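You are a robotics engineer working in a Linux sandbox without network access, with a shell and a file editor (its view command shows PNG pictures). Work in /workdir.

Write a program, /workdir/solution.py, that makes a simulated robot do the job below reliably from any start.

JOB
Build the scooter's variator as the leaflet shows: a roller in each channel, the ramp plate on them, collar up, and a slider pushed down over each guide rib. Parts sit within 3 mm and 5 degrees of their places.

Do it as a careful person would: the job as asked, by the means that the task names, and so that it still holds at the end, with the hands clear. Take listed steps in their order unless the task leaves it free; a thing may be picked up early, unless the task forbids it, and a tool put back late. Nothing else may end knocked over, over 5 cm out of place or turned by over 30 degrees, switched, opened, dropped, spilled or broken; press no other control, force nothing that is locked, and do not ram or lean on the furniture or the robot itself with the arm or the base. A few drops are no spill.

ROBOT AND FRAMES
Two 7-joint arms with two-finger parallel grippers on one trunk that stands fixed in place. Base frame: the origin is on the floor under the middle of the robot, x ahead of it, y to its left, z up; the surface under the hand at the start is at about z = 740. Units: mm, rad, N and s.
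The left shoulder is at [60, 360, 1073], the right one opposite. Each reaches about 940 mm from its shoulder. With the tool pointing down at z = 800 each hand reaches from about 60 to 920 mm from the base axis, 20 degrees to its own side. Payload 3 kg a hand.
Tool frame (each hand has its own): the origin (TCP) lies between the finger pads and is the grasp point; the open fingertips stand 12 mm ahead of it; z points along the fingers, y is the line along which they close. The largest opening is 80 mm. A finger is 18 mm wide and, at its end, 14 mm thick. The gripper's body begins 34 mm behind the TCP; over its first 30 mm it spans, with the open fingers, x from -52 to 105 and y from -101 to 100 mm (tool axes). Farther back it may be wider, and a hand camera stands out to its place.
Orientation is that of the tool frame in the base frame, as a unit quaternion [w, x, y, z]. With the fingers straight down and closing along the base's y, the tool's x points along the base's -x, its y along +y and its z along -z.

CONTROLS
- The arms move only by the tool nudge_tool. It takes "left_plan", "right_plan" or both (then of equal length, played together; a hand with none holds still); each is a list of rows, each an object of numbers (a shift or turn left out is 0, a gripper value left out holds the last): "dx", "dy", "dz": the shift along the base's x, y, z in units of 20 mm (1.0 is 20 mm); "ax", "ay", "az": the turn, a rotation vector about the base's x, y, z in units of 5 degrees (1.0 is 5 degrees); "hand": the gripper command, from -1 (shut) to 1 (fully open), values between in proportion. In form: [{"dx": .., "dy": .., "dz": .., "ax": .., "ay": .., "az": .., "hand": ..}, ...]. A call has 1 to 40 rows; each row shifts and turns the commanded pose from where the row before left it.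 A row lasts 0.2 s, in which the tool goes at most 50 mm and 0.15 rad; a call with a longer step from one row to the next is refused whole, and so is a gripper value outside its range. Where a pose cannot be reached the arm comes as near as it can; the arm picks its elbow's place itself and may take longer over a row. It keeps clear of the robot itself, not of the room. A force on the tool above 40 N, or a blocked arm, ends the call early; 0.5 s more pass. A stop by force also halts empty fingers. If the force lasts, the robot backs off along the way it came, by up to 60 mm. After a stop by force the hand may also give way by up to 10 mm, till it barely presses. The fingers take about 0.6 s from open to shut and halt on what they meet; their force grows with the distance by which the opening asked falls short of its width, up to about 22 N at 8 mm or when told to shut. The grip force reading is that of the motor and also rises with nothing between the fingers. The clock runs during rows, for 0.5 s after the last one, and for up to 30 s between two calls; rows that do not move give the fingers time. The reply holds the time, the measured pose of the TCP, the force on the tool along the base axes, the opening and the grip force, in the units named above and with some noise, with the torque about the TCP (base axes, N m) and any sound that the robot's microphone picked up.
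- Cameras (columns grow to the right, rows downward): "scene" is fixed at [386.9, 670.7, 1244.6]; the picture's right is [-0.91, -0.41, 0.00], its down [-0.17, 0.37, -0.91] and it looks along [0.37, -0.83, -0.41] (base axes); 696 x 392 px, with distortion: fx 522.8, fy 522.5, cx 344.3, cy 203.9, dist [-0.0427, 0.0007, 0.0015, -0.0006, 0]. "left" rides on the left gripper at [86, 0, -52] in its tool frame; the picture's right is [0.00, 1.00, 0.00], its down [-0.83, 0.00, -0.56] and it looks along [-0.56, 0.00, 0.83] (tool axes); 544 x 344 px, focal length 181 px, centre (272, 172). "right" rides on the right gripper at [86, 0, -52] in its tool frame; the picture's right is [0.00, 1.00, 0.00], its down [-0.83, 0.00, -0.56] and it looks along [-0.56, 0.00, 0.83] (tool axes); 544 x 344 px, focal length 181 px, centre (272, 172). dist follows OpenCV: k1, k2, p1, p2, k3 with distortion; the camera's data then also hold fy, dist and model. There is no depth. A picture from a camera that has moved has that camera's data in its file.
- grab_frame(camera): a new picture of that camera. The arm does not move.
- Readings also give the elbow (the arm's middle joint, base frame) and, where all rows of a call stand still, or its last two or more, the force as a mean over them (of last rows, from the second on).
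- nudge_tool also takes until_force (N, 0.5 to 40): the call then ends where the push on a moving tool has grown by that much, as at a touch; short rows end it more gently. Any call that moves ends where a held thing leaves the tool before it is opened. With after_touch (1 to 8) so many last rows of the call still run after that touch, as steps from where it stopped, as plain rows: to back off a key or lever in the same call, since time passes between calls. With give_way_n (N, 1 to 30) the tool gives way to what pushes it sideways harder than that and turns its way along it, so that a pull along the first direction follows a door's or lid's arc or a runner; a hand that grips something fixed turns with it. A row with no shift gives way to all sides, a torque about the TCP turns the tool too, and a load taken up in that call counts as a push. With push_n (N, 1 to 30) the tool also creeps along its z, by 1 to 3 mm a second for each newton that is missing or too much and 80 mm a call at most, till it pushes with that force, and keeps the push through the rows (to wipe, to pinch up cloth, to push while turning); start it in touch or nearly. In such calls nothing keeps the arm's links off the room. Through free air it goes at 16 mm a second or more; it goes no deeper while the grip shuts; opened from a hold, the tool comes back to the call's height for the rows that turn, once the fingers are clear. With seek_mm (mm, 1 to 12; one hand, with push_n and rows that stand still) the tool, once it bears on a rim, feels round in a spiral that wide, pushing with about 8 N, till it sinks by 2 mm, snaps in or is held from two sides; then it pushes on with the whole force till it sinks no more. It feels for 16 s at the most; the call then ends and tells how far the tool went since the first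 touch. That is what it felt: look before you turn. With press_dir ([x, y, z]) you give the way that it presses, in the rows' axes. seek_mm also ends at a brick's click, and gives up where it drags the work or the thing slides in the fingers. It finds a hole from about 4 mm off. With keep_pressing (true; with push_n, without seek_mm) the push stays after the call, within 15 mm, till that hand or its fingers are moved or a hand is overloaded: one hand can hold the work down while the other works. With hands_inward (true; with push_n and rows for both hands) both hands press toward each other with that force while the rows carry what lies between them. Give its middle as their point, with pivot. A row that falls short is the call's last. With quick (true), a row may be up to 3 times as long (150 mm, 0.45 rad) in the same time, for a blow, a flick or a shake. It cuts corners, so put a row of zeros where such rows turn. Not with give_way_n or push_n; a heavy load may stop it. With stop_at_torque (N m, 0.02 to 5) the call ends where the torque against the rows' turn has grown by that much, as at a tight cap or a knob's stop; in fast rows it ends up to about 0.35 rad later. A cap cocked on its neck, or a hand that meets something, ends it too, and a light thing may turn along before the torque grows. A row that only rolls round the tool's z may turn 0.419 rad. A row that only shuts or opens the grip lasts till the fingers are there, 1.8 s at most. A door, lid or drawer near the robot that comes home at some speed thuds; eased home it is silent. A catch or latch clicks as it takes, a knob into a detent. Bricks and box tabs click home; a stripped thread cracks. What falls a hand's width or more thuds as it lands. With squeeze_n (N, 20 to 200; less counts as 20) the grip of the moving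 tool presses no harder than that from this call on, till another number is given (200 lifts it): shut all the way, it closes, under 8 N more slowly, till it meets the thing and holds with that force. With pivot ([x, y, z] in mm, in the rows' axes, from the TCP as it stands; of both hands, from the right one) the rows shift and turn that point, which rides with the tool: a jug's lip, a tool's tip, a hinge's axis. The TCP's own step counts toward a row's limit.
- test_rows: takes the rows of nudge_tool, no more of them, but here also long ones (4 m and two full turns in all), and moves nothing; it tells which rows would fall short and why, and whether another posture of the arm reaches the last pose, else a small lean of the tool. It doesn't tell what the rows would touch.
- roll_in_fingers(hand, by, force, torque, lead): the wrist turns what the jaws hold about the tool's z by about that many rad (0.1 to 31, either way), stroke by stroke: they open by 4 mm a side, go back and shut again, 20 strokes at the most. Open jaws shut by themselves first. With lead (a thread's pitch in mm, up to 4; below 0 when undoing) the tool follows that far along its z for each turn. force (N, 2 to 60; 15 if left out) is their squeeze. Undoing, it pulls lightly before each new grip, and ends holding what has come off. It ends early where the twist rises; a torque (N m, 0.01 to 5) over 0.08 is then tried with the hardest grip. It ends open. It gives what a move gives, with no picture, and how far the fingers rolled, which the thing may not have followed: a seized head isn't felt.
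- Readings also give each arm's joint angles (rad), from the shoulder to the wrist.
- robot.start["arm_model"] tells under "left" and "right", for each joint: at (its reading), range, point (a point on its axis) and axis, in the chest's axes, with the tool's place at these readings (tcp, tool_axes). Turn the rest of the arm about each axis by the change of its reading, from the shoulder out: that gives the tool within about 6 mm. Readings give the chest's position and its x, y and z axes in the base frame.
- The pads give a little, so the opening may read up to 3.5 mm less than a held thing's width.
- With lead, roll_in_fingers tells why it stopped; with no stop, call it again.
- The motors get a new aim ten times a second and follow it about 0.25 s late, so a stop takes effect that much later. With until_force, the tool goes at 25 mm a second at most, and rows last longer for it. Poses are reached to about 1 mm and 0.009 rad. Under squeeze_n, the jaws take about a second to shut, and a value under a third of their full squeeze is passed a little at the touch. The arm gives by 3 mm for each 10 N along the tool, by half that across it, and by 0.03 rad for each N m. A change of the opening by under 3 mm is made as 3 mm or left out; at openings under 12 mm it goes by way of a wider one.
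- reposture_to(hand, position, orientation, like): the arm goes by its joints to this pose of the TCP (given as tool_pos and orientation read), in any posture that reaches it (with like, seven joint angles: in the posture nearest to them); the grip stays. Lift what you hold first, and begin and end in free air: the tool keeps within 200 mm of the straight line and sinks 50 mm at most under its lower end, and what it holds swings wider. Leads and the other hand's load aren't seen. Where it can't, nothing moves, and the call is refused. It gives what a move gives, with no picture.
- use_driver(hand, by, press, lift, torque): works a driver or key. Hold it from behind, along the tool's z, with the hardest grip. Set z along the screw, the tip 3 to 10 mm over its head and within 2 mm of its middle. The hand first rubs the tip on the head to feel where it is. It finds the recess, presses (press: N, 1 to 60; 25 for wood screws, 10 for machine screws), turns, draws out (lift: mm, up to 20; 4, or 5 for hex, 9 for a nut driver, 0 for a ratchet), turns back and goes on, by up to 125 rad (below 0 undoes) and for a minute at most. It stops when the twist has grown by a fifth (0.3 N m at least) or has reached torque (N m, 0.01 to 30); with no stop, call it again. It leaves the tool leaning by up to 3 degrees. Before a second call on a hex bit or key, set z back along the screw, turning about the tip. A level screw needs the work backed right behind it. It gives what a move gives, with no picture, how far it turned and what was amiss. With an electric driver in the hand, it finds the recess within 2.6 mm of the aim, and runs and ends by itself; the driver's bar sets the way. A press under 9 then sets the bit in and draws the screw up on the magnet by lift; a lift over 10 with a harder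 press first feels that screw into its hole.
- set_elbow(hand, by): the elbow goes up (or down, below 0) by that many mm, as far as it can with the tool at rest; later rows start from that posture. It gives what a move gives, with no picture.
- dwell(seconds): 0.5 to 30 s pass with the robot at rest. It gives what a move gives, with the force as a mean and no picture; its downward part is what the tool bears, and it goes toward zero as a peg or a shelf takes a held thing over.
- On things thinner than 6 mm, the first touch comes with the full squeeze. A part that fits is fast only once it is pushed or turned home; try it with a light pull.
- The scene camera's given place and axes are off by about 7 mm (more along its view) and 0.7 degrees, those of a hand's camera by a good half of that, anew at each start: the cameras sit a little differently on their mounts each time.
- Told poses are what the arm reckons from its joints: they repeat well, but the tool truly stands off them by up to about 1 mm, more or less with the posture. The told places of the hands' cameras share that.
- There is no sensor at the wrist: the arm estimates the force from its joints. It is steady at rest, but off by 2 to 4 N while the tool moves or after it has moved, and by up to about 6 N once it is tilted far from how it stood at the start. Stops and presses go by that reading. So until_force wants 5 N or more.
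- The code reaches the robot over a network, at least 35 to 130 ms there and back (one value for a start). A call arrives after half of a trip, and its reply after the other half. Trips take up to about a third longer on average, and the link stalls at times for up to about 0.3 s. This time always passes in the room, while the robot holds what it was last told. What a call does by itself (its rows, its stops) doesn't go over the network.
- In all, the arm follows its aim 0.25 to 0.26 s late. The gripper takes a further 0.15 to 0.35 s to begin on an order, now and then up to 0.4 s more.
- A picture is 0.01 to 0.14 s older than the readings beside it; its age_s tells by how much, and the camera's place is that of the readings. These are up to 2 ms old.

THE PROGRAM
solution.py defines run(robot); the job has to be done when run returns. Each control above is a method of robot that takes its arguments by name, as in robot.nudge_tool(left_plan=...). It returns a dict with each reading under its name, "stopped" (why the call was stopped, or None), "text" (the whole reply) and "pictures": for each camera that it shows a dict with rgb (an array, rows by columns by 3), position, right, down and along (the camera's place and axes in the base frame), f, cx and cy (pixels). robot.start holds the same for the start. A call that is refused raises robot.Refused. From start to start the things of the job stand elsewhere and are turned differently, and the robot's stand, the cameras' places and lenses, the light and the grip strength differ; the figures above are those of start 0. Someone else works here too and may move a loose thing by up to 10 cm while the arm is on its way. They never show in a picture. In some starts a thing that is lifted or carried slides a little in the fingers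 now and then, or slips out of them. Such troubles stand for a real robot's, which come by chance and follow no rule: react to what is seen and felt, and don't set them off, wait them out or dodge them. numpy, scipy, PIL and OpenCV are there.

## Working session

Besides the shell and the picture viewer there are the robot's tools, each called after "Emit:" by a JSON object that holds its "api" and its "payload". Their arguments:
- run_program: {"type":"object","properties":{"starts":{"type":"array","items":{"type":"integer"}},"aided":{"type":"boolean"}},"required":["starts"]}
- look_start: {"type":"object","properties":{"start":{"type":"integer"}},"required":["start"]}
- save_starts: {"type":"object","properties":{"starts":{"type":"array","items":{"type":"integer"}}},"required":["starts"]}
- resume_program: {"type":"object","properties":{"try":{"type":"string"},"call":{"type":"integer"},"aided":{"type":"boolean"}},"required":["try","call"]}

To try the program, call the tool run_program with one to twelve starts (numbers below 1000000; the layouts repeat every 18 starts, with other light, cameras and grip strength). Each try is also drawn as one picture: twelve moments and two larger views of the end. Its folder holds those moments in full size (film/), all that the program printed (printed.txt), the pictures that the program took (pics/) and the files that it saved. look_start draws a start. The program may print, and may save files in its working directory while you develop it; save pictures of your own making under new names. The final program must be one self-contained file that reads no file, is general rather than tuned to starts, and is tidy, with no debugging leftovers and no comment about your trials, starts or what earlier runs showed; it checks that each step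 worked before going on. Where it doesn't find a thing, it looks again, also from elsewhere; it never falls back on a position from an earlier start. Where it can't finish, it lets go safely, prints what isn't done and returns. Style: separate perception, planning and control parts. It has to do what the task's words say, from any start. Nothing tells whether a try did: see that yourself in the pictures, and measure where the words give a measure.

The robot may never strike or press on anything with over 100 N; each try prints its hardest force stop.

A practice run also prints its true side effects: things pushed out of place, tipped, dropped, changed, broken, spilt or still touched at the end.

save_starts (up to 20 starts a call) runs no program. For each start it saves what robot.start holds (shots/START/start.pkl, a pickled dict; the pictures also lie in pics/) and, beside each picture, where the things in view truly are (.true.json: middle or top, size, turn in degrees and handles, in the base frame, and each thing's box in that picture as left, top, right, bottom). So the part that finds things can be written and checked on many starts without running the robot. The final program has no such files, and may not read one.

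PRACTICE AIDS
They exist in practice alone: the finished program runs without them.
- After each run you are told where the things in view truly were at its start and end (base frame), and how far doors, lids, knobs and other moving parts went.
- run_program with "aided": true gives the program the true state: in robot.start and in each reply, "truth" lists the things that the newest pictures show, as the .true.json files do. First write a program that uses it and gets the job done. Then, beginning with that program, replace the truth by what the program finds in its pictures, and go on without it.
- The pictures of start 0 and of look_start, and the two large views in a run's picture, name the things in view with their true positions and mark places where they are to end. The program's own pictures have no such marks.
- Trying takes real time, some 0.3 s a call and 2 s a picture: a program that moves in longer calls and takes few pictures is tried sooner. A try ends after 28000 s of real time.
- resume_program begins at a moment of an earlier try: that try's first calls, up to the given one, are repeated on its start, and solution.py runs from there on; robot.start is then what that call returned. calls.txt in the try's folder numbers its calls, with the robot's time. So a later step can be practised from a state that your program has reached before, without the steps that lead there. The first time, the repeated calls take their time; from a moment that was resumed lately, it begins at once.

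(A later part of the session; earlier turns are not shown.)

```bash
cd /workdir; cat src/30_finding.py src/40_scene.py
```

```text
# --------------------------------------------------------------------------------------
# Perception: finding things by colour in several pictures at once
# --------------------------------------------------------------------------------------

BENCH_HEIGHT = 740.0
WOOD_TONE = np.array([0.19, -0.36, 0.0])


def tones(view, board=None):
    """Per pixel the logarithms of red over green, blue over green and brightness, less the board's."""
    logs = np.log(view.smooth + 4)
    image = np.dstack([logs[..., 0] - logs[..., 1], logs[..., 2] - logs[..., 1], logs.mean(-1)])
    if board is not None:
        grid = box_corners(*(np.linspace(-0.48, 0.48, 25) * size for size in BOARD_SIZE), [0])
        pixels = view.project(apply(board, grid))
        found = image[tuple(pixels[view.inside(pixels)].astype(int).T[::-1])]
        found = found[np.linalg.norm((found - WOOD_TONE)[:, :2], axis=1) < 0.2]
        if len(found) > 10:
            return (image - np.median(found, 0)).astype(np.float32)
    return (image - WOOD_TONE - [0, 0, np.median(image[..., 2])]).astype(np.float32)


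def ramp(values, zero, one):
    return np.clip((values - zero) / (one - zero), 0, 1)


def near_tone(image, red, blue, spread):
    return ramp(np.hypot(image[..., 0] - red, image[..., 1] - blue), 1.5 * spread, spread)


def is_wood(image):
    return near_tone(image, 0, 0, 0.12)


def is_bench(image):
    return near_tone(image, -0.36, 0.13, 0.08)


def is_grey(image):
    return near_tone(image, -0.14, 0.29, 0.09)


def is_white(image):
    return is_grey(image) * ramp(image[..., 2], -0.1, 0.1)


def is_slate(image):
    return is_grey(image) * ramp(image[..., 2], -0.1, -0.3)


def is_gold(image):
    return ramp(image[..., 1], -0.2, -0.35) * ramp(image[..., 0], -0.35, -0.2)


def is_green(image):
    return ramp(image[..., 0], -0.42, -0.56) * ramp(image[..., 1], 0.2, 0.1)


def disc(radius):
    return cv2.getStructuringElement(cv2.MORPH_ELLIPSE, (2 * int(radius) + 1,) * 2)


class Overview:
    """Several views laid over each other on a level grid, where each votes on what is there."""

    CELL = 1.5

    def __init__(self, views, board, centre, half_size):
        self.views, self.images = views, [tones(view, board) for view in views]
        axes = [np.arange(c - half, c + half, self.CELL) for c, half in zip(centre, half_size)]
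        self.places = np.stack(np.meshgrid(*axes, indexing="ij"), -1)

    def vote(self, judge, height, things=()):
        """The mean verdict on the points at this height, of the views that show them past these things."""
        points = np.dstack([self.places, np.full(self.places.shape[:2], height)])
        total, weights = 0.0, 1e-3
        for view, image in zip(self.views, self.images):
            pixels = view.project(points)
            shown = sample(view.clear(things).astype(np.float32), pixels) * view.inside(pixels)
            weight = shown * (200 / np.linalg.norm(points - view.eye, axis=-1)) ** 2
            total, weights = total + weight * judge(sample(image, pixels)), weights + weight
        return (total / weights).astype(np.float32)

    def peaks(self, votes, size, least):
        """The places, best first, where a patch of that size gets at least that mean vote."""
        kernel = disc(size / 2 / self.CELL).astype(np.float32)
        merit = cv2.filter2D(votes, -1, kernel / kernel.sum())
        merit = cv2.GaussianBlur(merit, (0, 0), size / 8 / self.CELL)
        found = []
        while merit.max() >= least and len(found) < 20:
            best = np.unravel_index(merit.argmax(), merit.shape)
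            found.append((self.places[best], float(merit[best])))
            merit[np.linalg.norm(self.places - self.places[best], axis=-1) < size + 4] = 0
        return found

    def patches(self, mask):
        """The places in each connected part of the mask, the largest first."""
        count, labels = cv2.connectedComponents(mask.astype(np.uint8))
        sizes = np.bincount(labels.ravel())
        return [self.places[labels == i] for i in 1 + np.argsort(-sizes[1:])[:40]]


# --------------------------------------------------------------------------------------
# Perception: the work place and the parts in it
# --------------------------------------------------------------------------------------

SHAPES = {"roller": ROLLER, "plate": PLATE, "slider": SLIDER}
SEATS = {"roller": ROLLER_SEATS, "plate": [shift(z=PLATE_SEAT)], "slider": SLIDER_SEATS}
RESTS = {"roller": ROLLER_RESTS + [shift(z=CRADLE_HEIGHT)], "slider": SLIDER_RESTS,
         "plate": [shift(z=PLATE_STAND_HEIGHT), np.eye(4)]}
YAWS = {"roller": range(0, 180, 15), "plate": range(0, 120, 8), "slider": range(0, 360, 10)}
TUMBLES = {"roller": [turn("x", angle) for angle in (0, 25, 50, 90)], "slider": SLIDER_RESTS,
           "plate": [np.eye(4)] + [turn("z", angle) @ turn("x", 12) @ turn("z", -angle) for angle in range(0, 360, 60)]}
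# How a part shows from afar: its colour, the height and size of the patch, and the vote that it gets at least.
LOOKS = {"plate": (is_gold, 13, 80, 0.3), "roller": (is_green, 12, 12, 0.35), "slider": (is_slate, 9, 14, 0.2)}
# Points on the upper side of a seated part, where its colour shows.
MARKS = {"roller": box_corners((-3, 0, 3), (-4, 0, 4), [8.6]), "plate": ring_points(25, PLATE_THICKNESS),
         "slider": box_corners((-4, -2), (-6, -3, 0, 3, 6), [8.5])}
SEAT_PLAY = {"roller": (0.5, 0.5, 0.3, 2, FIXED, 2), "plate": (1, 1, 2, 3, 3, 3), "slider": (1, 1, 2, 3, 3, 3)}
LEAST_SUPPORT = 0.3
LEAFLET_WIDTH, LEAFLET_DEPTH, LEAFLET_HEIGHT = 420.0, 180.0, 270.0


def block(corners, at=np.eye(4)):
    """A thing of which only the bulk matters."""
    shape = Shape(10.0)
    shape.add_solid(corners)
    return shape, at


def find_board(views):
    """The board's pose; its y points away from the robot."""
    level = BENCH_HEIGHT + BOARD_THICKNESS
    overview = Overview(views, None, (780, 0), (330, 560))
    wood = cv2.morphologyEx(np.uint8(overview.vote(is_wood, level) > 0.5), cv2.MORPH_OPEN, disc(4))
    for patch in overview.patches(wood)[:3]:
        centre, size, angle = cv2.minAreaRect(np.float32(patch))
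        if np.abs(np.sort(size) - sorted(BOARD_SIZE)).max() < 40:
            yaw = wrapped(angle + 90 * (size[0] > size[1]), 180) - 90
            fit = fit_shape(BOARD, shift(*centre, level) @ turn("z", yaw), views,
                            (6, 6, 3, FIXED, FIXED, 2), (7, 5, 3, 2, 2))
            if fit.support > LEAST_SUPPORT:
                return fit.pose
    raise Setback("the board is not in sight")


def find_bench(overview, board):
    """The bench, and walls that keep the hand from whatever stands beside it."""
    top = overview.vote(lambda layer: is_bench(layer) + is_wood(layer), board[2, 3] - BOARD_THICKNESS) > 0.5
    places = overview.patches(cv2.morphologyEx(np.uint8(top), cv2.MORPH_OPEN, disc(8)))[0]
    x, y, _ = apply(inverse(board), np.c_[places, np.zeros(len(places))]).T
    front, left, right = y.min() - 4, x.min() - 4, x.max() + 4
    return [block(box_corners((left, right), (front, 800), (-60, -BOARD_THICKNESS)), board),
            *(block(box_corners(xs, (front + 150, 800), (-60, 300)), board)
              for xs in ((left - 400, left - 100), (right + 100, right + 400)))]


def find_leaflet(overview, board):
    """The leaflet's stand, as a ramp that rises from its lower edge."""
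    level = board[2, 3] - BOARD_THICKNESS
    behind = (overview.places - board[:2, 3]) @ board[:2, 1] > BOARD_SIZE[1] / 2
    white = (overview.vote(is_white, level, [(BOARD, board)]) > 0.6) & behind
    patches = [patch for patch in overview.patches(cv2.morphologyEx(np.uint8(white), cv2.MORPH_OPEN, disc(2)))
               if len(patch) > 300]
    if not patches:
        return []
    hull = cv2.approxPolyDP(cv2.convexHull(np.float32(np.vstack(patches))), 3, True)[:, 0]
    start, end = max(zip(hull, np.roll(hull, -1, 0)), key=lambda edge: edge[0][1] - edge[1][1])
    length = apart(start, end)
    half = max(length, 2 * LEAFLET_WIDTH - length) / 2 + 10
    at = shift(*(start + end) / 2, level) @ turn("z", np.degrees(np.arctan2(*(end - start)[::-1])))
    return [block(np.vstack([box_corners((-half, half), (-4, 300), [0]),
                             box_corners((-half, half), (LEAFLET_DEPTH - 4, 300), [LEAFLET_HEIGHT])]), at)]


def find_pulley(overview, board):
    for place, _ in overview.peaks(overview.vote(is_grey, board[2, 3] + 45), 2 * RIM_OUTSIDE, 0.5):
        if on_board(board, place, 0):
            guesses = [shift(*place, board[2, 3]) @ turn("z", yaw) for yaw in range(0, 120, 8)]
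            fit = search_shape(PULLEY, guesses, overview.views, 8, (3, 3, 2, FIXED, FIXED, 5), finalists=5)[0]
            if fit.support > LEAST_SUPPORT:
                return fit.pose
    raise Setback("the pulley is not in sight")


def on_board(board, places, margin):
    """Whether these places lie on the board, widened by the margin."""
    local = (np.asarray(places)[..., :2] - board[:2, 3]) @ board[:2, :2]
    return np.all(np.abs(local) < np.array(BOARD_SIZE) / 2 + margin, -1)


def clearest_views(views, place, things, count=3):
    """The nearest views that show what is at this place past these things."""
    around = place + ring_points(6, 0, 8)
    return sorted(views, key=lambda view: np.linalg.norm(view.eye - place)
                  + 1000 * view.hidden(around, things).mean())[:count]


def locate(kind, place, views, board, things, reach=5.0):
    """The best fit of a part that rests, in any of its ways, on the board or the bench near that place."""
    floors = [board[2, 3]] * bool(on_board(board, place, 8))
    floors += [board[2, 3] - BOARD_THICKNESS] * (not on_board(board, place, -2))
    blockers = [(shape, pose) for shape, pose in things if apart(pose[:3, 3], place) < 150] + [(BOARD, board)]
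    guesses = [shift(*place[:2], floor) @ turn("z", yaw) @ rest
               for floor in floors for rest in RESTS[kind] for yaw in YAWS[kind]]
    views = clearest_views(views, np.append(place[:2], floors[0] + 16), blockers)
    return search_shape(SHAPES[kind], guesses, views, reach, (2, 2, 0.5, FIXED, FIXED, 6), blockers,
                        finalists=16 if kind == "slider" else 8)[0]


def locate_fallen(kind, place, views, terrain, things, more_guesses=()):
    """The best fit of a part that has fallen onto other things near that place, and lies there any way up."""
    guesses = np.array([shift(*(place[:2] + offset[:2])) @ turn("z", yaw) @ tumble for tumble in TUMBLES[kind]
                        for yaw in range(0, 120 if kind == "plate" else 360, 15)
                        for offset in box_corners((-3, 0, 3), (-3, 0, 3), [0])])
    guesses[:, 2, 3] -= terrain.room_under(guesses, skin_points(np.vstack(SHAPES[kind].corners), 2), 0)
    blockers = [(shape, pose) for shape, pose in things if apart(pose[:3, 3], place) < 100]
    return search_shape(SHAPES[kind], [*guesses, *more_guesses], views, 1.6, (2, 2, 2, 10, 10, 10), blockers, 24)[0]


@dataclass(eq=False)
class Part:
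    kind: str
    pose: np.ndarray
    exact: bool = False     # whether it has been seen from close by where it now lies

    @property
    def middle(self):
        return apply(self.pose, (0, 0, COLLAR_TOP / 2 if self.kind == "plate" else 0))


class Scene:
    """What is where: the furniture, the pulley with what is seated in it, and the loose parts."""

    def __init__(self, views):
        self.board = find_board(views)
        overview = Overview(views, self.board, self.board[:2, 3], (300, 560))
        self.pulley = find_pulley(overview, self.board)
        self.board[2, 3] = (self.board[2, 3] + self.pulley[2, 3]) / 2
        room = find_bench(overview, self.board) + find_leaflet(overview, self.board)
        heights = Terrain(room).height(overview.places, 8)
        self.open_places = (heights < self.board[2, 3]) * cv2.erode(np.uint8(heights > 0), disc(16))
        self.ground = Terrain(room + [(BOARD, self.board)])
        self.stands, self.loose, self.seated = [], [], {}

    def free_seats(self, kind):
        return [number for number in range(len(SEATS[kind])) if (kind, number) not in self.seated]

    def parts(self, kind):
        return [part for part in self.loose if part.kind == kind]

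    def in_pulley(self, part):
        return apart(part.middle, self.pulley[:3, 3]) < RIM_OUTSIDE and part.middle[2] > self.pulley[2, 3] + CHANNEL_FLOOR

    def next_kind(self):
        return next(filter(self.free_seats, SEATS), None)

    def missing(self, kind):
        return len(self.free_seats(kind)) - len(self.parts(kind))

    def assembly(self):
        return [(PULLEY, self.pulley)] + [(SHAPES[kind], self.pulley @ pose) for (kind, _), pose in self.seated.items()]

    def things(self, without=None):
        return self.assembly() + self.stands + [(SHAPES[part.kind], part.pose)
                                                for part in self.loose if part is not without]

    def terrain(self, without=None):
        return Terrain(self.things(without), self.ground)

    def free_cradles(self):
        return [pose for shape, pose in self.stands if shape is CRADLE
                and all(apart(pose[:3, 3], part.pose[:3, 3]) > 20 for part in self.loose)]

    def note_stand(self, part):
        """A roller or the plate that lies above the board shows where its stand is."""
        place, height = part.pose[:3, 3], part.pose[2, 3] - self.board[2, 3]
        if part.kind == "roller" and abs(height - CRADLE_HEIGHT) < 2:
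            stand = CRADLE, part.pose
        elif part.kind == "plate" and abs(height - PLATE_STAND_HEIGHT) < 3:
            stand = block(np.vstack([ring_points(26, 0), ring_points(26, -PLATE_STAND_HEIGHT)]), part.pose)
        else:
            return
        self.stands = [other for other in self.stands if apart(other[1][:3, 3], place) > 15] + [stand]

    def find_loose(self, views):
        """Finds anew the parts that lie on the board and the bench."""
        overview = Overview(views, self.board, self.board[:2, 3], (300, 560))
        level, known, self.loose = self.board[2, 3], [part for part in self.loose if part.exact], []
        beside = self.open_places * (np.linalg.norm(overview.places - self.pulley[:2, 3], axis=-1) > RIM_INSIDE)
        for kind, (judge, height, size, least) in LOOKS.items():
            wanted = len(self.free_seats(kind))
            if not wanted:
                continue
            screens = self.assembly() + [(SHAPES[part.kind], part.pose) for part in self.loose]
            votes = np.maximum(overview.vote(judge, level + height, screens) * on_board(self.board, overview.places, 6),
                               overview.vote(judge, level + height - BOARD_THICKNESS, screens + [(BOARD, self.board)]))
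            fits = [locate(kind, place, views, self.board, screens, max(5, size / 10))
                    for place, _ in overview.peaks(votes * beside, size, least)[:wanted + 3]]
            for fit in sorted(fits, key=lambda fit: -fit.merit):
                if fit.support > LEAST_SUPPORT and len(self.parts(kind)) < wanted and all(
                        apart(fit.pose[:3, 3], part.pose[:3, 3]) > 10 for part in self.loose):
                    same = [part for part in known if part.kind == kind and apart(part.pose[:3, 3], fit.pose[:3, 3]) < 4]
                    self.loose.append(same[0] if same else Part(kind, fit.pose))
                    self.note_stand(self.loose[-1])

    def find_fallen(self, kind, views):
        """Finds parts that lie in the pulley but not in a seat."""
        judge, _, size, least = LOOKS[kind]
        overview = Overview(views, self.board, self.pulley[:2, 3], (50 + size,) * 2)
        votes = overview.vote(judge, self.pulley[2, 3] + SEATS[kind][0][2, 3] + 8, self.assembly()[1:])
        votes *= np.linalg.norm(overview.places - self.pulley[:2, 3], axis=-1) < (99 if kind == "plate" else RIM_INSIDE - 2)
        fits = []
        for place, _ in overview.peaks(votes, size, 2 * least)[:self.missing(kind) + 3]:
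            unseated = [shift(z=z) @ self.pulley @ SEATS[kind][number] for number in self.free_seats(kind)
                        for z in range(3, 16, 2) if apart((self.pulley @ SEATS[kind][number])[:3, 3], place) < 12]
            fits.append(locate_fallen(kind, place, views, self.terrain(), self.things(), unseated))
        for fit in sorted(fits, key=lambda fit: -fit.merit):
            if fit.support > 1.4 * LEAST_SUPPORT and self.missing(kind) and all(
                    np.linalg.norm((fit.pose - pose)[:3, 3]) > 10 for _, pose in self.things()):
                self.loose.append(Part(kind, fit.pose, exact=True))

    def shown_closely(self, part, views):
        around = part.middle + ring_points(10, 0, 8)
        return all(np.linalg.norm(view.eye - part.pose[:3, 3]) < 135 and not view.hidden(around, self.things(part)).any()
                   for view in views)

    def refine(self, part, views):
        """Fits a part anew in close views, and tells whether it is still there."""
        fit = locate(part.kind, part.pose[:3, 3], views, self.board, self.things(part), 6.0)
        if fit.support > LEAST_SUPPORT:
            part.pose, part.exact = fit.pose, True
            self.note_stand(part)
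        return fit.support > LEAST_SUPPORT

    def refit_pulley(self, views, load=()):
        fit = fit_shape(PULLEY, self.pulley, views, (2, 2, 1.5, FIXED, FIXED, 3), (5, 4, 3, 2, 1.5, 1.5),
                        self.things()[1:] + list(load))
        if fit.support < LEAST_SUPPORT:
            raise Setback("the pulley is not where it was")
        self.pulley = fit.pose

    def fit_in_seat(self, kind, number, views):
        """The fit of a part in this seat, and the share of that place that shows the part's colour."""
        seat = self.pulley @ SEATS[kind][number]
        others = [(PULLEY, self.pulley)] + [(SHAPES[key[0]], self.pulley @ pose) for key, pose in self.seated.items()
                                            if key != (kind, number)]
        fit = fit_shape(SHAPES[kind], seat, views, SEAT_PLAY[kind], blockers=others, frame=seat)
        marks = apply(fit.pose, MARKS[kind])
        votes = [LOOKS[kind][0](sample(tones(view, self.board), view.project(marks)[None]))[0, ~view.hidden(marks, others)]
                 for view in views]
        return fit, np.concatenate(votes).sum() / max(sum(map(len, votes)), len(marks) / 2)

    def check_seat(self, kind, number, views):
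        """Notes and tells whether a part sits well in this seat."""
        fit, colour = self.fit_in_seat(kind, number, views)
        seat = self.pulley @ SEATS[kind][number]
        if (fit.support > 0.42 and colour > 0.4 and np.linalg.norm((fit.pose - seat)[:3, 3]) < 2.5
                and np.degrees(np.linalg.norm(rotation_between(seat, fit.pose))) < 5):
            self.seated[kind, number] = SEATS[kind][number]
        else:
            self.seated.pop((kind, number), None)
        return (kind, number) in self.seated

    def check_seats(self, views):
        """Checks all the seats that can be seen: the plate hides the rollers, and the sliders sit on it."""
        for kind in ("slider",) if self.check_seat("plate", 0, views) else ("roller",):
            for number in range(len(SEATS[kind])):
                self.check_seat(kind, number, views)
```

```bash
cd /workdir; cat src/50_planning.py src/55_routes.py
```

```text
# --------------------------------------------------------------------------------------
# Planning: reach and clearance
# --------------------------------------------------------------------------------------

SHOULDERS = {"left": np.array([60.0, 360, 1073]), "right": np.array([60.0, -360, 1073])}
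TWIST_MIDDLE, TWIST_RANGE = {"left": -45.0, "right": 45.0}, 152.0
FLANGE_BACK, WRIST_OFFSET, WRIST_REACH, REACH_MARGIN = 207.0, 88.0, 719.4, 8.0
FINGERTIP, FINGER_PLAY, WIDEST = 12.0, 6.0, 80


def tool_pose(position, roll, lean=0.0):
    """Roll is the heading that the camera looks toward; a lean above 0 lowers the camera's side."""
    return shift(*position) @ turn("z", roll) @ turn("y", -lean) @ np.diag([-1.0, 1, -1, 1])


def lean_of(tools):
    return np.degrees(np.arctan2(-tools[..., 2, 0], -tools[..., 2, 2]))


def flange_of(tools):
    return tools[..., :3, 3] - FLANGE_BACK * tools[..., :3, 2]


def heading_to(side, points):
    ahead = points - SHOULDERS[side]
    return np.degrees(np.arctan2(ahead[..., 1], ahead[..., 0]))


def twist_of(side, tools):
    """How far the last joint is from the middle of its range."""
    roll = np.degrees(np.arctan2(-tools[..., 0, 1], tools[..., 1, 1]))
    return wrapped(roll - heading_to(side, flange_of(tools)) - TWIST_MIDDLE[side])


def spare_reach(side, tools):
    ahead = flange_of(tools) - SHOULDERS[side]
    depth = np.sum(ahead * tools[..., :3, 2], -1)
    across = np.linalg.norm(ahead - depth[..., None] * tools[..., :3, 2], axis=-1)
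    return WRIST_REACH - np.hypot(depth, across - WRIST_OFFSET)


def posture_cost(side, tools):
    """How awkward these tool poses are for an arm; infinite where it cannot take them."""
    spare, twist = spare_reach(side, tools), np.abs(twist_of(side, tools))
    cost = np.maximum(0, 30 - spare) / 30 + np.maximum(0, twist - 120) / 30
    return np.where((spare > REACH_MARGIN) & (twist < TWIST_RANGE), cost, np.inf)


def skin_points(corners, spacing):
    """Points spread over the hull of these corners."""
    points = []
    for a, b, c in corners[ConvexHull(corners).simplices]:
        count = int(2 * np.linalg.norm([b - a, c - a, c - b], axis=1).max() / spacing) + 1
        u, v = np.nonzero(np.add.outer(np.arange(count + 1), np.arange(count + 1)) <= count)
        points.append(a + np.outer(u / count, b - a) + np.outer(v / count, c - a))
    points = np.vstack([corners, *points])
    return points[np.unique(np.round(points / spacing), axis=0, return_index=True)[1]]


def hand_body_points():
    """The palm with its cable box, the camera with its bracket, and the wrist, in the tool frame."""
    solids = ([box_corners((-17, 17), (-93, 93), [-34]), box_corners((-20, 20), (-102, 102), (-44, -100)),
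               ring_points(33, -80)],
              [box_corners((-52, -20), (-16, 16), (-45, -80))],
              [box_corners((77, 90), (-16, 16), [-47]), box_corners((60, 105), (-16, 16), (-61, -80))],
              [box_corners([20], (-8, 8), (-82, -96)), box_corners([64], (-8, 8), (-65, -79))],
              [ring_points(50, -100), ring_points(62, -150), ring_points(62, -200)])
    return np.vstack([skin_points(np.vstack(solid), spacing) for solid, spacing in zip(solids, (7, 6, 7, 7, 30))])


@functools.lru_cache(None)
def finger_points(narrowest, widest):
    """What the fingers sweep between two openings: their tips, and the rest of them."""
    inner, outer = narrowest / 2, widest / 2
    tip = skin_points(np.vstack([box_corners((-8.8, 8.8), (inner, outer + 14.6), (-6, 9.5)),
                                 box_corners((-6, 6), (inner, outer + 14.6), [FINGERTIP])]), 2.0)
    rest = skin_points(np.vstack([box_corners((-9, 9), (inner + 8, outer + 15.5), [-6]),
                                  box_corners((-10.5, 10.5), (inner + 11, outer + 25.5), (-23, -34))]), 5.0)
    return tuple(np.vstack([points, points * [1, -1, 1]]) for points in (tip, rest))


HAND_BODY = hand_body_points()


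class Terrain:
    """The height of everything that stands about, on a grid of 1 mm."""

    CORNER, CELLS = np.array([250.0, -800.0]), (1000, 1600)

    def __init__(self, things, beneath=None):
        self.heights = np.zeros(self.CELLS, np.float32) if beneath is None else beneath.heights.copy()
        self.widened = {}
        for shape, pose in things:
            for corners, planes in zip(shape.corners, shape.planes):
                self._stamp(apply(pose, corners), planes @ inverse(pose))

    def _stamp(self, corners, planes):
        low = np.clip(np.floor(corners[:, :2].min(0) - self.CORNER), 0, self.CELLS).astype(int)
        high = np.clip(np.ceil(corners[:, :2].max(0) - self.CORNER) + 1, 0, self.CELLS).astype(int)
        x, y = np.ix_(*(np.arange(a, b) + c for a, b, c in zip(low, high, self.CORNER)))
        top = np.full((x.size, y.size), corners[:, 2].max())
        bottom = np.full(top.shape, corners[:, 2].min())
        for a, b, c, d in planes:
            level = (0.3 * np.hypot(a, b) - d - a * x - b * y) / (c if abs(c) > 1e-6 else 1e-6)
            if c > -1e-6:
                top = np.minimum(top, level)
            else:
                bottom = np.maximum(bottom, level)
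        patch = self.heights[low[0]:high[0], low[1]:high[1]]
        np.maximum(patch, np.where(top >= bottom, top, 0), out=patch)

    def height(self, points, radius=0):
        """The greatest height within that radius of each point."""
        if radius not in self.widened:
            disc = cv2.getStructuringElement(cv2.MORPH_ELLIPSE, (2 * radius + 1,) * 2)
            self.widened[radius] = cv2.dilate(self.heights, disc)
        i, j = (np.clip(np.rint(points[..., k] - self.CORNER[k]), 0, self.CELLS[k] - 1).astype(int)
                for k in (0, 1))
        return self.widened[radius][i, j]

    def room_under(self, poses, points, radius):
        """How far these points, placed at each of the poses, are above the terrain."""
        rooms = [np.zeros(0)]
        for first in range(0, len(poses), 200):
            some = poses[first:first + 200]
            places = points @ np.swapaxes(some[:, :3, :3], 1, 2) + some[:, None, :3, 3]
            rooms.append((places[..., 2] - self.height(places, radius)).min(1))
        return np.concatenate(rooms)

    def room_for_hand(self, tools, narrowest, widest, radius=1):
        """How far the hand could go down from each pose, with that much room beside the fingertips."""
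        tips, fingers = finger_points(round(narrowest), round(widest))
        room = self.room_under(tools, HAND_BODY, radius + 5) - 3
        for points, more in ((fingers, 2), (tips, 0)):
            open_ones = room > -40
            room[open_ones] = np.minimum(room[open_ones], self.room_under(tools[open_ones], points, radius + more))
        return room


def crossing(side, start, end):
    """Tool poses from start to end that keep the wrist in reach and its last joint in range."""
    ends = np.array([start, end])
    flanges, twists, leans = flange_of(ends), twist_of(side, ends), lean_of(ends)
    count = int(max(np.linalg.norm(flanges[1] - flanges[0]) / 30, apart(start[:3, 3], end[:3, 3]) / 30,
                    abs(twists[1] - twists[0]) / 7, abs(leans[1] - leans[0]) / 7)) + 1
    poses = []
    for share in np.linspace(0, 1, count + 1)[1:-1]:
        mix = np.array([1 - share, share])
        flange = mix @ flanges
        pose = tool_pose(flange, heading_to(side, flange) + TWIST_MIDDLE[side] + mix @ twists, mix @ leans)
        pose = pose @ shift(z=FLANGE_BACK)
        pose[2, 3] = mix @ ends[:, 2, 3]
        poses.append(pose)
    return np.array([start, *poses, end])


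def plan_path(side, start, end, terrain, gaps, load=None, margin=10.0):
    """The poses across from start to end, no higher than the hand and the points of its load need."""
    poses = crossing(side, start, end)
    dense = np.concatenate([poses] + [shift(*(share * (b - a)[:3, 3])) @ a[None]
                                      for a, b in zip(poses, poses[1:]) for share in (0.33, 0.67)])
    room = terrain.room_for_hand(dense, min(gaps), max(gaps), radius=8)
    if load is not None:
        room = np.minimum(room, terrain.room_under(dense, load, 8))
    poses[:, 2, 3] = np.maximum(poses[:, 2, 3], (dense[:, 2, 3] + margin - room)[room < margin].max(initial=0))
    return poses


def load_points(kind, held):
    """Points on a held part, in the tool frame."""
    return apply(held, skin_points(np.vstack(SHAPES[kind].corners), 8))


def camera_pose(eye, roll, lean):
    """The tool's pose that puts the camera there."""
    return tool_pose(eye, roll, lean) @ shift(*-NOMINAL_MOUNT[:3, 3])


def plan_looks(target, terrain, things, starts, gap, baseline=70.0):
    """An arm and two tool poses, side by side, from which its camera sees the target closely.

    starts holds the pose of each arm that may be used.
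    """
    tools, costs = [], []
    for roll, lean, slant, distance in itertools.product(range(0, 360, 20), (12, 0, -15, -30), (-10, 5, 22, 40),
                                                         (85, 105, 135, 175)):
        if 2 <= slant - lean <= 48:
            eye = apply(shift(*target) @ turn("z", roll) @ turn("y", -slant), distance * UP)
            tools.append([camera_pose(eye, roll, lean) @ shift(y=s * baseline / 2) for s in (-1, 1)])
            costs.append(distance / 30 + abs(lean) / 40 + abs(slant - 28) / 40)
    tools = np.array(tools)
    room = terrain.room_for_hand(tools.reshape(-1, 4, 4), gap, gap, radius=6).reshape(-1, 2).min(1)
    options = []
    for side, start in starts.items():
        detour = (np.abs(twist_of(side, tools[:, 0]) - twist_of(side, start)) / 200
                  + np.linalg.norm(tools[:, 0, :3, 3] - start[:3, 3], axis=1) / 400)
        totals = np.where(room > 8, costs, np.inf) + posture_cost(side, tools).sum(1) + detour
        options += [(total, side, pair) for total, pair in zip(totals, tools) if np.isfinite(total)]
    around = target + ring_points(9, -3, 6)
    for _, side, pair in sorted(options, key=lambda option: option[0]):
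        if not any(shape.blocks(apply(inverse(pose), around), apply(inverse(pose), eye)).any()
                   for shape, pose in things for eye in (pair @ NOMINAL_MOUNT)[:, :3, 3]):
            return side, sorted(pair, key=lambda tool: apart(tool[:3, 3], starts[side][:3, 3]))
    raise Setback("there is no place to look from")


def plan_top_view(side, start, eye, terrain, gap):
    """The pose nearest to the start that holds the camera at the eye, looking down."""
    tools = np.array([camera_pose(eye, roll, lean) for roll in range(0, 360, 15) for lean in (-15, -25, -35)])
    costs = posture_cost(side, tools) + np.abs(twist_of(side, tools) - twist_of(side, start)) / 100
    costs[terrain.room_for_hand(tools, gap, gap, radius=6) < 8] = np.inf
    if not np.isfinite(costs.min()):
        raise Setback("there is no place to look from")
    return tools[costs.argmin()]


# --------------------------------------------------------------------------------------
# Planning: grasps, and the routes that take a part to its seat
# --------------------------------------------------------------------------------------

def pad_cover(tool, face):
    """The area of a face, given as points of 1 mm2 each, that lies under the pad."""
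    x, _, z = apply(inverse(tool), face).T
    return np.sum((np.abs(x) < 8.5) & (z < FINGERTIP - 0.3) & (z > -6) & (np.abs(x) + z < 17.7))


def face_points(half_width, half_height, round_off=False):
    x, z = np.meshgrid(np.arange(0.5 - half_width, half_width), np.arange(0.5 - half_height, half_height))
    points = np.stack([x, 0 * x, z], -1).reshape(-1, 3)
    return points[np.hypot(x, z).ravel() < half_width] if round_off else points


def grasps_across(width, frame, face, angles, depths, offsets=(0,)):
    """Grasps that close along the y of frame, turned about it; face is what the pads press on, in that frame."""
    for angle, depth, offset in itertools.product(angles, depths, offsets):
        tool = turn("y", angle) @ tool_pose((offset, 0, FINGERTIP - depth), 0)
        cover = pad_cover(tool, face)
        if cover >= min(38, 0.7 * len(face)):
            for end in (0, 180):
                yield frame @ tool @ turn("z", end), width, 150 / cover + abs(offset) / 10


class Grasps:
    """The ways to hold a part: the tool's poses in its frame, the widths, and how poor each hold is."""

    def __init__(self, likenesses, seating, *others):
        self.likenesses = np.array(likenesses)      # the turns that leave the part looking the same
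        seating = list(seating)
        self.tools, self.widths, self.costs = map(np.array, zip(*itertools.chain(seating, *others)))
        self.seating = np.arange(len(self.tools)) < len(seating)


AROUND = np.arange(0, 360, 7.5)
GRASPS = {
    "roller": Grasps([turn("z", end) @ turn("y", angle) for end in (0, 180) for angle in range(0, 360, 5)],
                     grasps_across(ROLLER_LENGTH, np.eye(4), face_points(8.5, 8.5, round_off=True), [0],
                                   (-4, -3, -2, -1, 0, 1), (0, -3.5, 3.5, -5, 5, -6.5, 6.5)),
                     grasps_across(2 * ROLLER_RADIUS, turn("z", 90), face_points(7, 3), AROUND, (3, 6))),
    "plate": Grasps([turn("z", angle) for angle in (0, 120, 240)],
                    (grasp for heading in range(0, 180, 15) for grasp in grasps_across(
                        2 * COLLAR_RADIUS, shift(z=9.5) @ turn("z", heading), face_points(5, 5),
                        np.arange(-24, 25, 6), (1, 3.5)))),
    "slider": Grasps([np.eye(4)],
                     grasps_across(17, shift(z=4.25), face_points(6, 4), AROUND, (0.5, 2, 3.2, 5.5, 8), (0, -4, 4)),
                     grasps_across(12, shift(z=4.25) @ turn("z", 90), face_points(8.5, 4), AROUND, (0.5, 3, 5.5, 8)),
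                     grasps_across(17, shift(1.7) @ turn("x", 90), face_points(4, 4), AROUND, (3, 5), (0, -4.5, 4.5)))}

# Where the fingers may leave a part, in the frame of its seat, and at what cost: a roller falls the last bit.
RELEASES = {"roller": [(shift(1.2, 0, 6), 0), (shift(1.2, 0, 7), 0.6), (shift(1.2, 0, 8.2), 2)],
            "plate": [(np.eye(4), 0)], "slider": [(shift(z=0.5), 0)]}
ROOM_TO_REST = {"roller": 32, "plate": 52, "slider": 32}
LEG_COST, EASY_LEG, LEAST_ROOM, MOST_TRIED = 3.0, 14.0, 0.8, 30000


def crowding(tools, width, terrain):
    """How tight it is for the hand at these poses; infinite where it does not fit."""
    room = terrain.room_for_hand(tools, width, width + FINGER_PLAY)
    costs = np.where(room > LEAST_ROOM, np.maximum(0, 2 - room) / 2, np.inf)
    free = np.isfinite(costs)
    costs[free] += terrain.room_for_hand(tools[free], width, width + FINGER_PLAY, 3) < LEAST_ROOM
    return costs


class Access:
    """What each grasp of a part at one pose costs each arm."""

    def __init__(self, kind, pose, terrain, seat=None, extra=0.0):
        grasps = GRASPS[kind]
        self.pose, self.seat = pose, seat
        tools = (pose @ grasps.likenesses)[:, None] @ grasps.tools
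        lean = np.abs(lean_of(tools))
        level = (np.abs(tools[..., 2, 1]) < 0.1) & (lean < 53) & (grasps.seating | (seat is None))
        costs = np.full((len(SIDES),) + level.shape, np.inf)
        costs[:, level] = [posture_cost(side, tools[level]) for side in SIDES]
        for width in np.unique(grasps.widths):
            chosen = np.isfinite(costs.min(0)) & (grasps.widths == width)
            costs[:, chosen] += crowding(tools[chosen], width, terrain)
        costs += extra + lean / 30 + (lean / 25) ** 2
        self.costs, self.turns = costs.min(1), grasps.likenesses[costs.argmin(1)]


@dataclass
class Leg:
    """One carry: which arm takes the part how, and where it puts it."""
    part: Part
    side: str
    width: float
    turn: np.ndarray        # the likeness of the part, where it lies, that the grasp refers to
    grasp: np.ndarray       # the tool in the frame of that likeness
    target: np.ndarray      # the pose of that likeness when it is let go
    seat: int               # the number of the seat, or None for a stop on the way
    cost: float
    aside: float = 0.0      # how far the open hand stands off the part, along the closing line

    @property
    def opening(self):
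        return min(WIDEST, self.width + FINGER_PLAY + 2 * abs(self.aside))

    @property
    def picking_pose(self):
        return self.part.pose @ self.turn @ self.grasp @ shift(y=self.aside)


def cheapest_leg(part, source, targets, onward=0.0):
    """The best carry to one of the targets, after each of which the onward cost is still to pay."""
    grasps = GRASPS[part.kind]
    totals = np.array([target.costs for target in targets]) + np.reshape(onward, (-1, 1, 1)) + source.costs + grasps.costs
    number, side, grasp = np.unravel_index(totals.argmin(), totals.shape)
    target = targets[number]
    return Leg(part, SIDES[side], grasps.widths[grasp], source.turns[side, grasp], grasps.tools[grasp],
               target.pose @ target.turns[side, grasp], target.seat, totals.min() + LEG_COST)


def free_spots(scene, terrain, room):
    """Places along the board's near edge that have this much room around them."""
    spots = apply(scene.board, box_corners(np.linspace(-240, 240, 13), [22 - BOARD_SIZE[1] / 2], [0]))
    return sorted(spots[terrain.height(spots, room) < scene.board[2, 3] + 1], key=lambda spot: abs(spot[1]))


def stopping_poses(part, scene, terrain):
    """Where a part can be set down to be taken anew, and at what cost: near the board's edge, or on a cradle."""
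    spots = free_spots(scene, terrain, ROOM_TO_REST[part.kind])[:4]
    if part.kind == "roller":
        return [(pose, 0) for pose in scene.free_cradles()] + [
            (shift(*spot) @ turn("z", yaw) @ ROLLER_RESTS[0], 3) for spot in spots for yaw in range(0, 180, 30)]
    rests = SLIDER_RESTS[:5] if part.kind == "slider" else [np.eye(4)]
    return [(shift(*spot) @ turn("z", yaw) @ rest, 0) for spot in spots for rest in rests for yaw in range(0, 360, 30)]


def relayed_leg(part, source, seats, scene):
    """The first carry of the best route that sets the part down on the way, up to three times."""
    terrain = scene.terrain(part)
    stops = [Access(part.kind, pose, terrain, None, extra) for pose, extra in stopping_poses(part, scene, terrain)]
    if not stops:
        return None
    table, finish = np.array([stop.costs for stop in stops]), np.min([seat.costs for seat in seats], 0)
    for _ in range(3):
        onward = (table + finish + GRASPS[part.kind].costs).min((1, 2)) + LEG_COST
        finish = np.minimum(finish, (table + onward[:, None, None]).min(0))
    return cheapest_leg(part, source, stops, onward)


def nips(part):
    """Tool poses from all sides, aslant too, whose fingertips just reach the part; and its widths there."""
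    solids = SHAPES[part.kind].corners[:1 if part.kind == "plate" else None]
    bulk = np.vstack([skin_points(apply(part.pose, corners), 3) for corners in solids])
    angles = box_corners(range(0, 360, 3), np.arange(-48, 49, 1.5), range(-12, 13, 3))
    tools = np.tile(np.eye(4), (len(angles), 1, 1))
    tools[:, :3, :3] = Rotation.from_euler("ZYX", angles, degrees=True).as_matrix() * [-1, 1, -1]
    a, b = (bulk[(tools[:, :3, :3] @ [0, 2 * s, 1] @ bulk.T).argmin(1), None] @ tools[:, :3, :3] for s in (-1, 1))
    across = tools[:, :3, 1] @ bulk.T
    origins = np.c_[(a + b)[..., 0] / 2, (across.min(1) + across.max(1)) / 2, np.maximum(a, b)[..., 2] - FINGERTIP]
    tools[:, :3, 3] = np.einsum("nij,nj->ni", tools[:, :3, :3], origins)
    shifts = [(np.abs(a - b)[:, 0, 0] / 2 + abs(x) < 6.5, shift(x)) for x in (-5, -2.5, 0, 2.5, 5)]
    return (np.concatenate([tools[fits] @ offset for fits, offset in shifts]),
            np.concatenate([np.ptp(across, axis=1)[fits] for fits, _ in shifts]))


def tight_holds(part, scene):
    """The best holds, with scant margins, on a part that none of the usual grasps reaches.

    Where only one finger gets near, the hand stands aside and sweeps the part in as it shuts.
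    """
    whole, rest = scene.terrain(), scene.terrain(part)
    centred, widths = nips(part)
    for opening, way, bite in itertools.product((26, 40, 60, WIDEST), (-1, 1), (3, 5, 8)):
        asides = way * (opening - FINGER_PLAY + 1 - widths) / 2
        tools = centred.copy()
        tools[:, :3, 3] += asides[:, None] * tools[:, :3, 1] + bite * tools[:, :3, 2]
        spares = np.array([np.where(np.abs(twist_of(side, tools)) < TWIST_RANGE, spare_reach(side, tools), 0)
                           for side in SIDES])
        margins = np.where(way * asides > 0, spares.max(0), 0)
        margins[np.random.permutation(np.nonzero(margins > 1)[0])[MOST_TRIED:]] = 0
        for terrain, points, radius, grace in ((rest, HAND_BODY[::25], 2, 0), (rest, HAND_BODY[::5], 2, 0),
                                               (whole, np.vstack(finger_points(opening, opening))[::5], 0, 1.5),
                                               (rest, finger_points(12, opening)[0][::9], 1, 2), (rest, HAND_BODY, 2, 0)):
            left = margins > 1
            margins[left] = np.minimum(margins[left], terrain.room_under(tools[left], points, radius) + grace)
        costs = (np.maximum(0, 6 - margins) + 10 / bite + np.abs(asides) / 20 + 5 * np.abs(tools[:, 2, 1])
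                 + np.abs(lean_of(tools)) / 40 + np.random.uniform(0, 0.4, len(tools)))
        for i in np.nonzero(margins > 1)[0][np.argsort(costs[margins > 1])[:3]]:
            grasp = inverse(part.pose) @ centred[i] @ shift(z=bite)
            yield Leg(part, SIDES[spares[:, i].argmax()], widths[i], np.eye(4), grasp, None, None, costs[i], asides[i])


def first_fetching_leg(parts, scene):
    """A carry that takes one of these parts out of a tight spot and sets it down in the open."""
    for part in parts:
        terrain = scene.terrain(part)
        depth = part.pose[2, 3] - apply(part.pose, np.vstack(SHAPES[part.kind].corners))[:, 2].min()
        for leg in sorted(tight_holds(part, scene), key=lambda leg: leg.cost):
            for place in free_spots(scene, terrain, ROOM_TO_REST[part.kind]):
                leg.target = moved_to(part.pose, place + depth * UP)
                tools = (leg.target @ leg.grasp)[None]
                if np.isfinite(posture_cost(leg.side, tools)) and terrain.room_for_hand(tools, 10, 36, 0) > 0:
                    return leg
    raise Setback(f"there is no way to take hold of the {parts[0].kind}")


def seat_accesses(kind, number, scene, terrain):
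    return [Access(kind, scene.pulley @ SEATS[kind][number] @ release, terrain, number, extra)
            for release, extra in RELEASES[kind]]


def cost_if_last(leg, source, scene):
    """What that carry would cost with all the other seats filled."""
    kind = leg.part.kind
    others = [(SHAPES[kind], scene.pulley @ seat) for number, seat in enumerate(SEATS[kind]) if number != leg.seat]
    return cheapest_leg(leg.part, source, seat_accesses(kind, leg.seat, scene, Terrain(others, scene.terrain()))).cost


def plan_leg(kind, scene):
    """The next carry. Parts and seats are paired off, and the pair that can least wait goes first."""
    fallen = sorted(filter(scene.in_pulley, scene.loose), key=lambda part: -part.middle[2])
    if fallen:
        return first_fetching_leg(fallen, scene)
    parts, terrain = scene.parts(kind), scene.terrain()
    sources = [Access(kind, part.pose, scene.terrain(part)) for part in parts]
    seats = [seat_accesses(kind, number, scene, terrain) for number in scene.free_seats(kind)]
    direct = [[cheapest_leg(part, source, seat) for seat in seats] for part, source in zip(parts, sources)]
    pairs = zip(*linear_sum_assignment([[min(leg.cost, 2 * EASY_LEG) for leg in legs] for legs in direct]))
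    easy = [(direct[i][j], sources[i]) for i, j in pairs if direct[i][j].cost < EASY_LEG]
    if easy:
        return max(easy, key=lambda pair: (cost_if_last(*pair, scene), pair[0].cost))[0]
    for part, source, own in zip(parts, sources, direct):
        best = min(filter(None, own + [relayed_leg(part, source, sum(seats, []), scene)]), key=lambda leg: leg.cost)
        if np.isfinite(best.cost):
            return best
    return first_fetching_leg(parts, scene)
```

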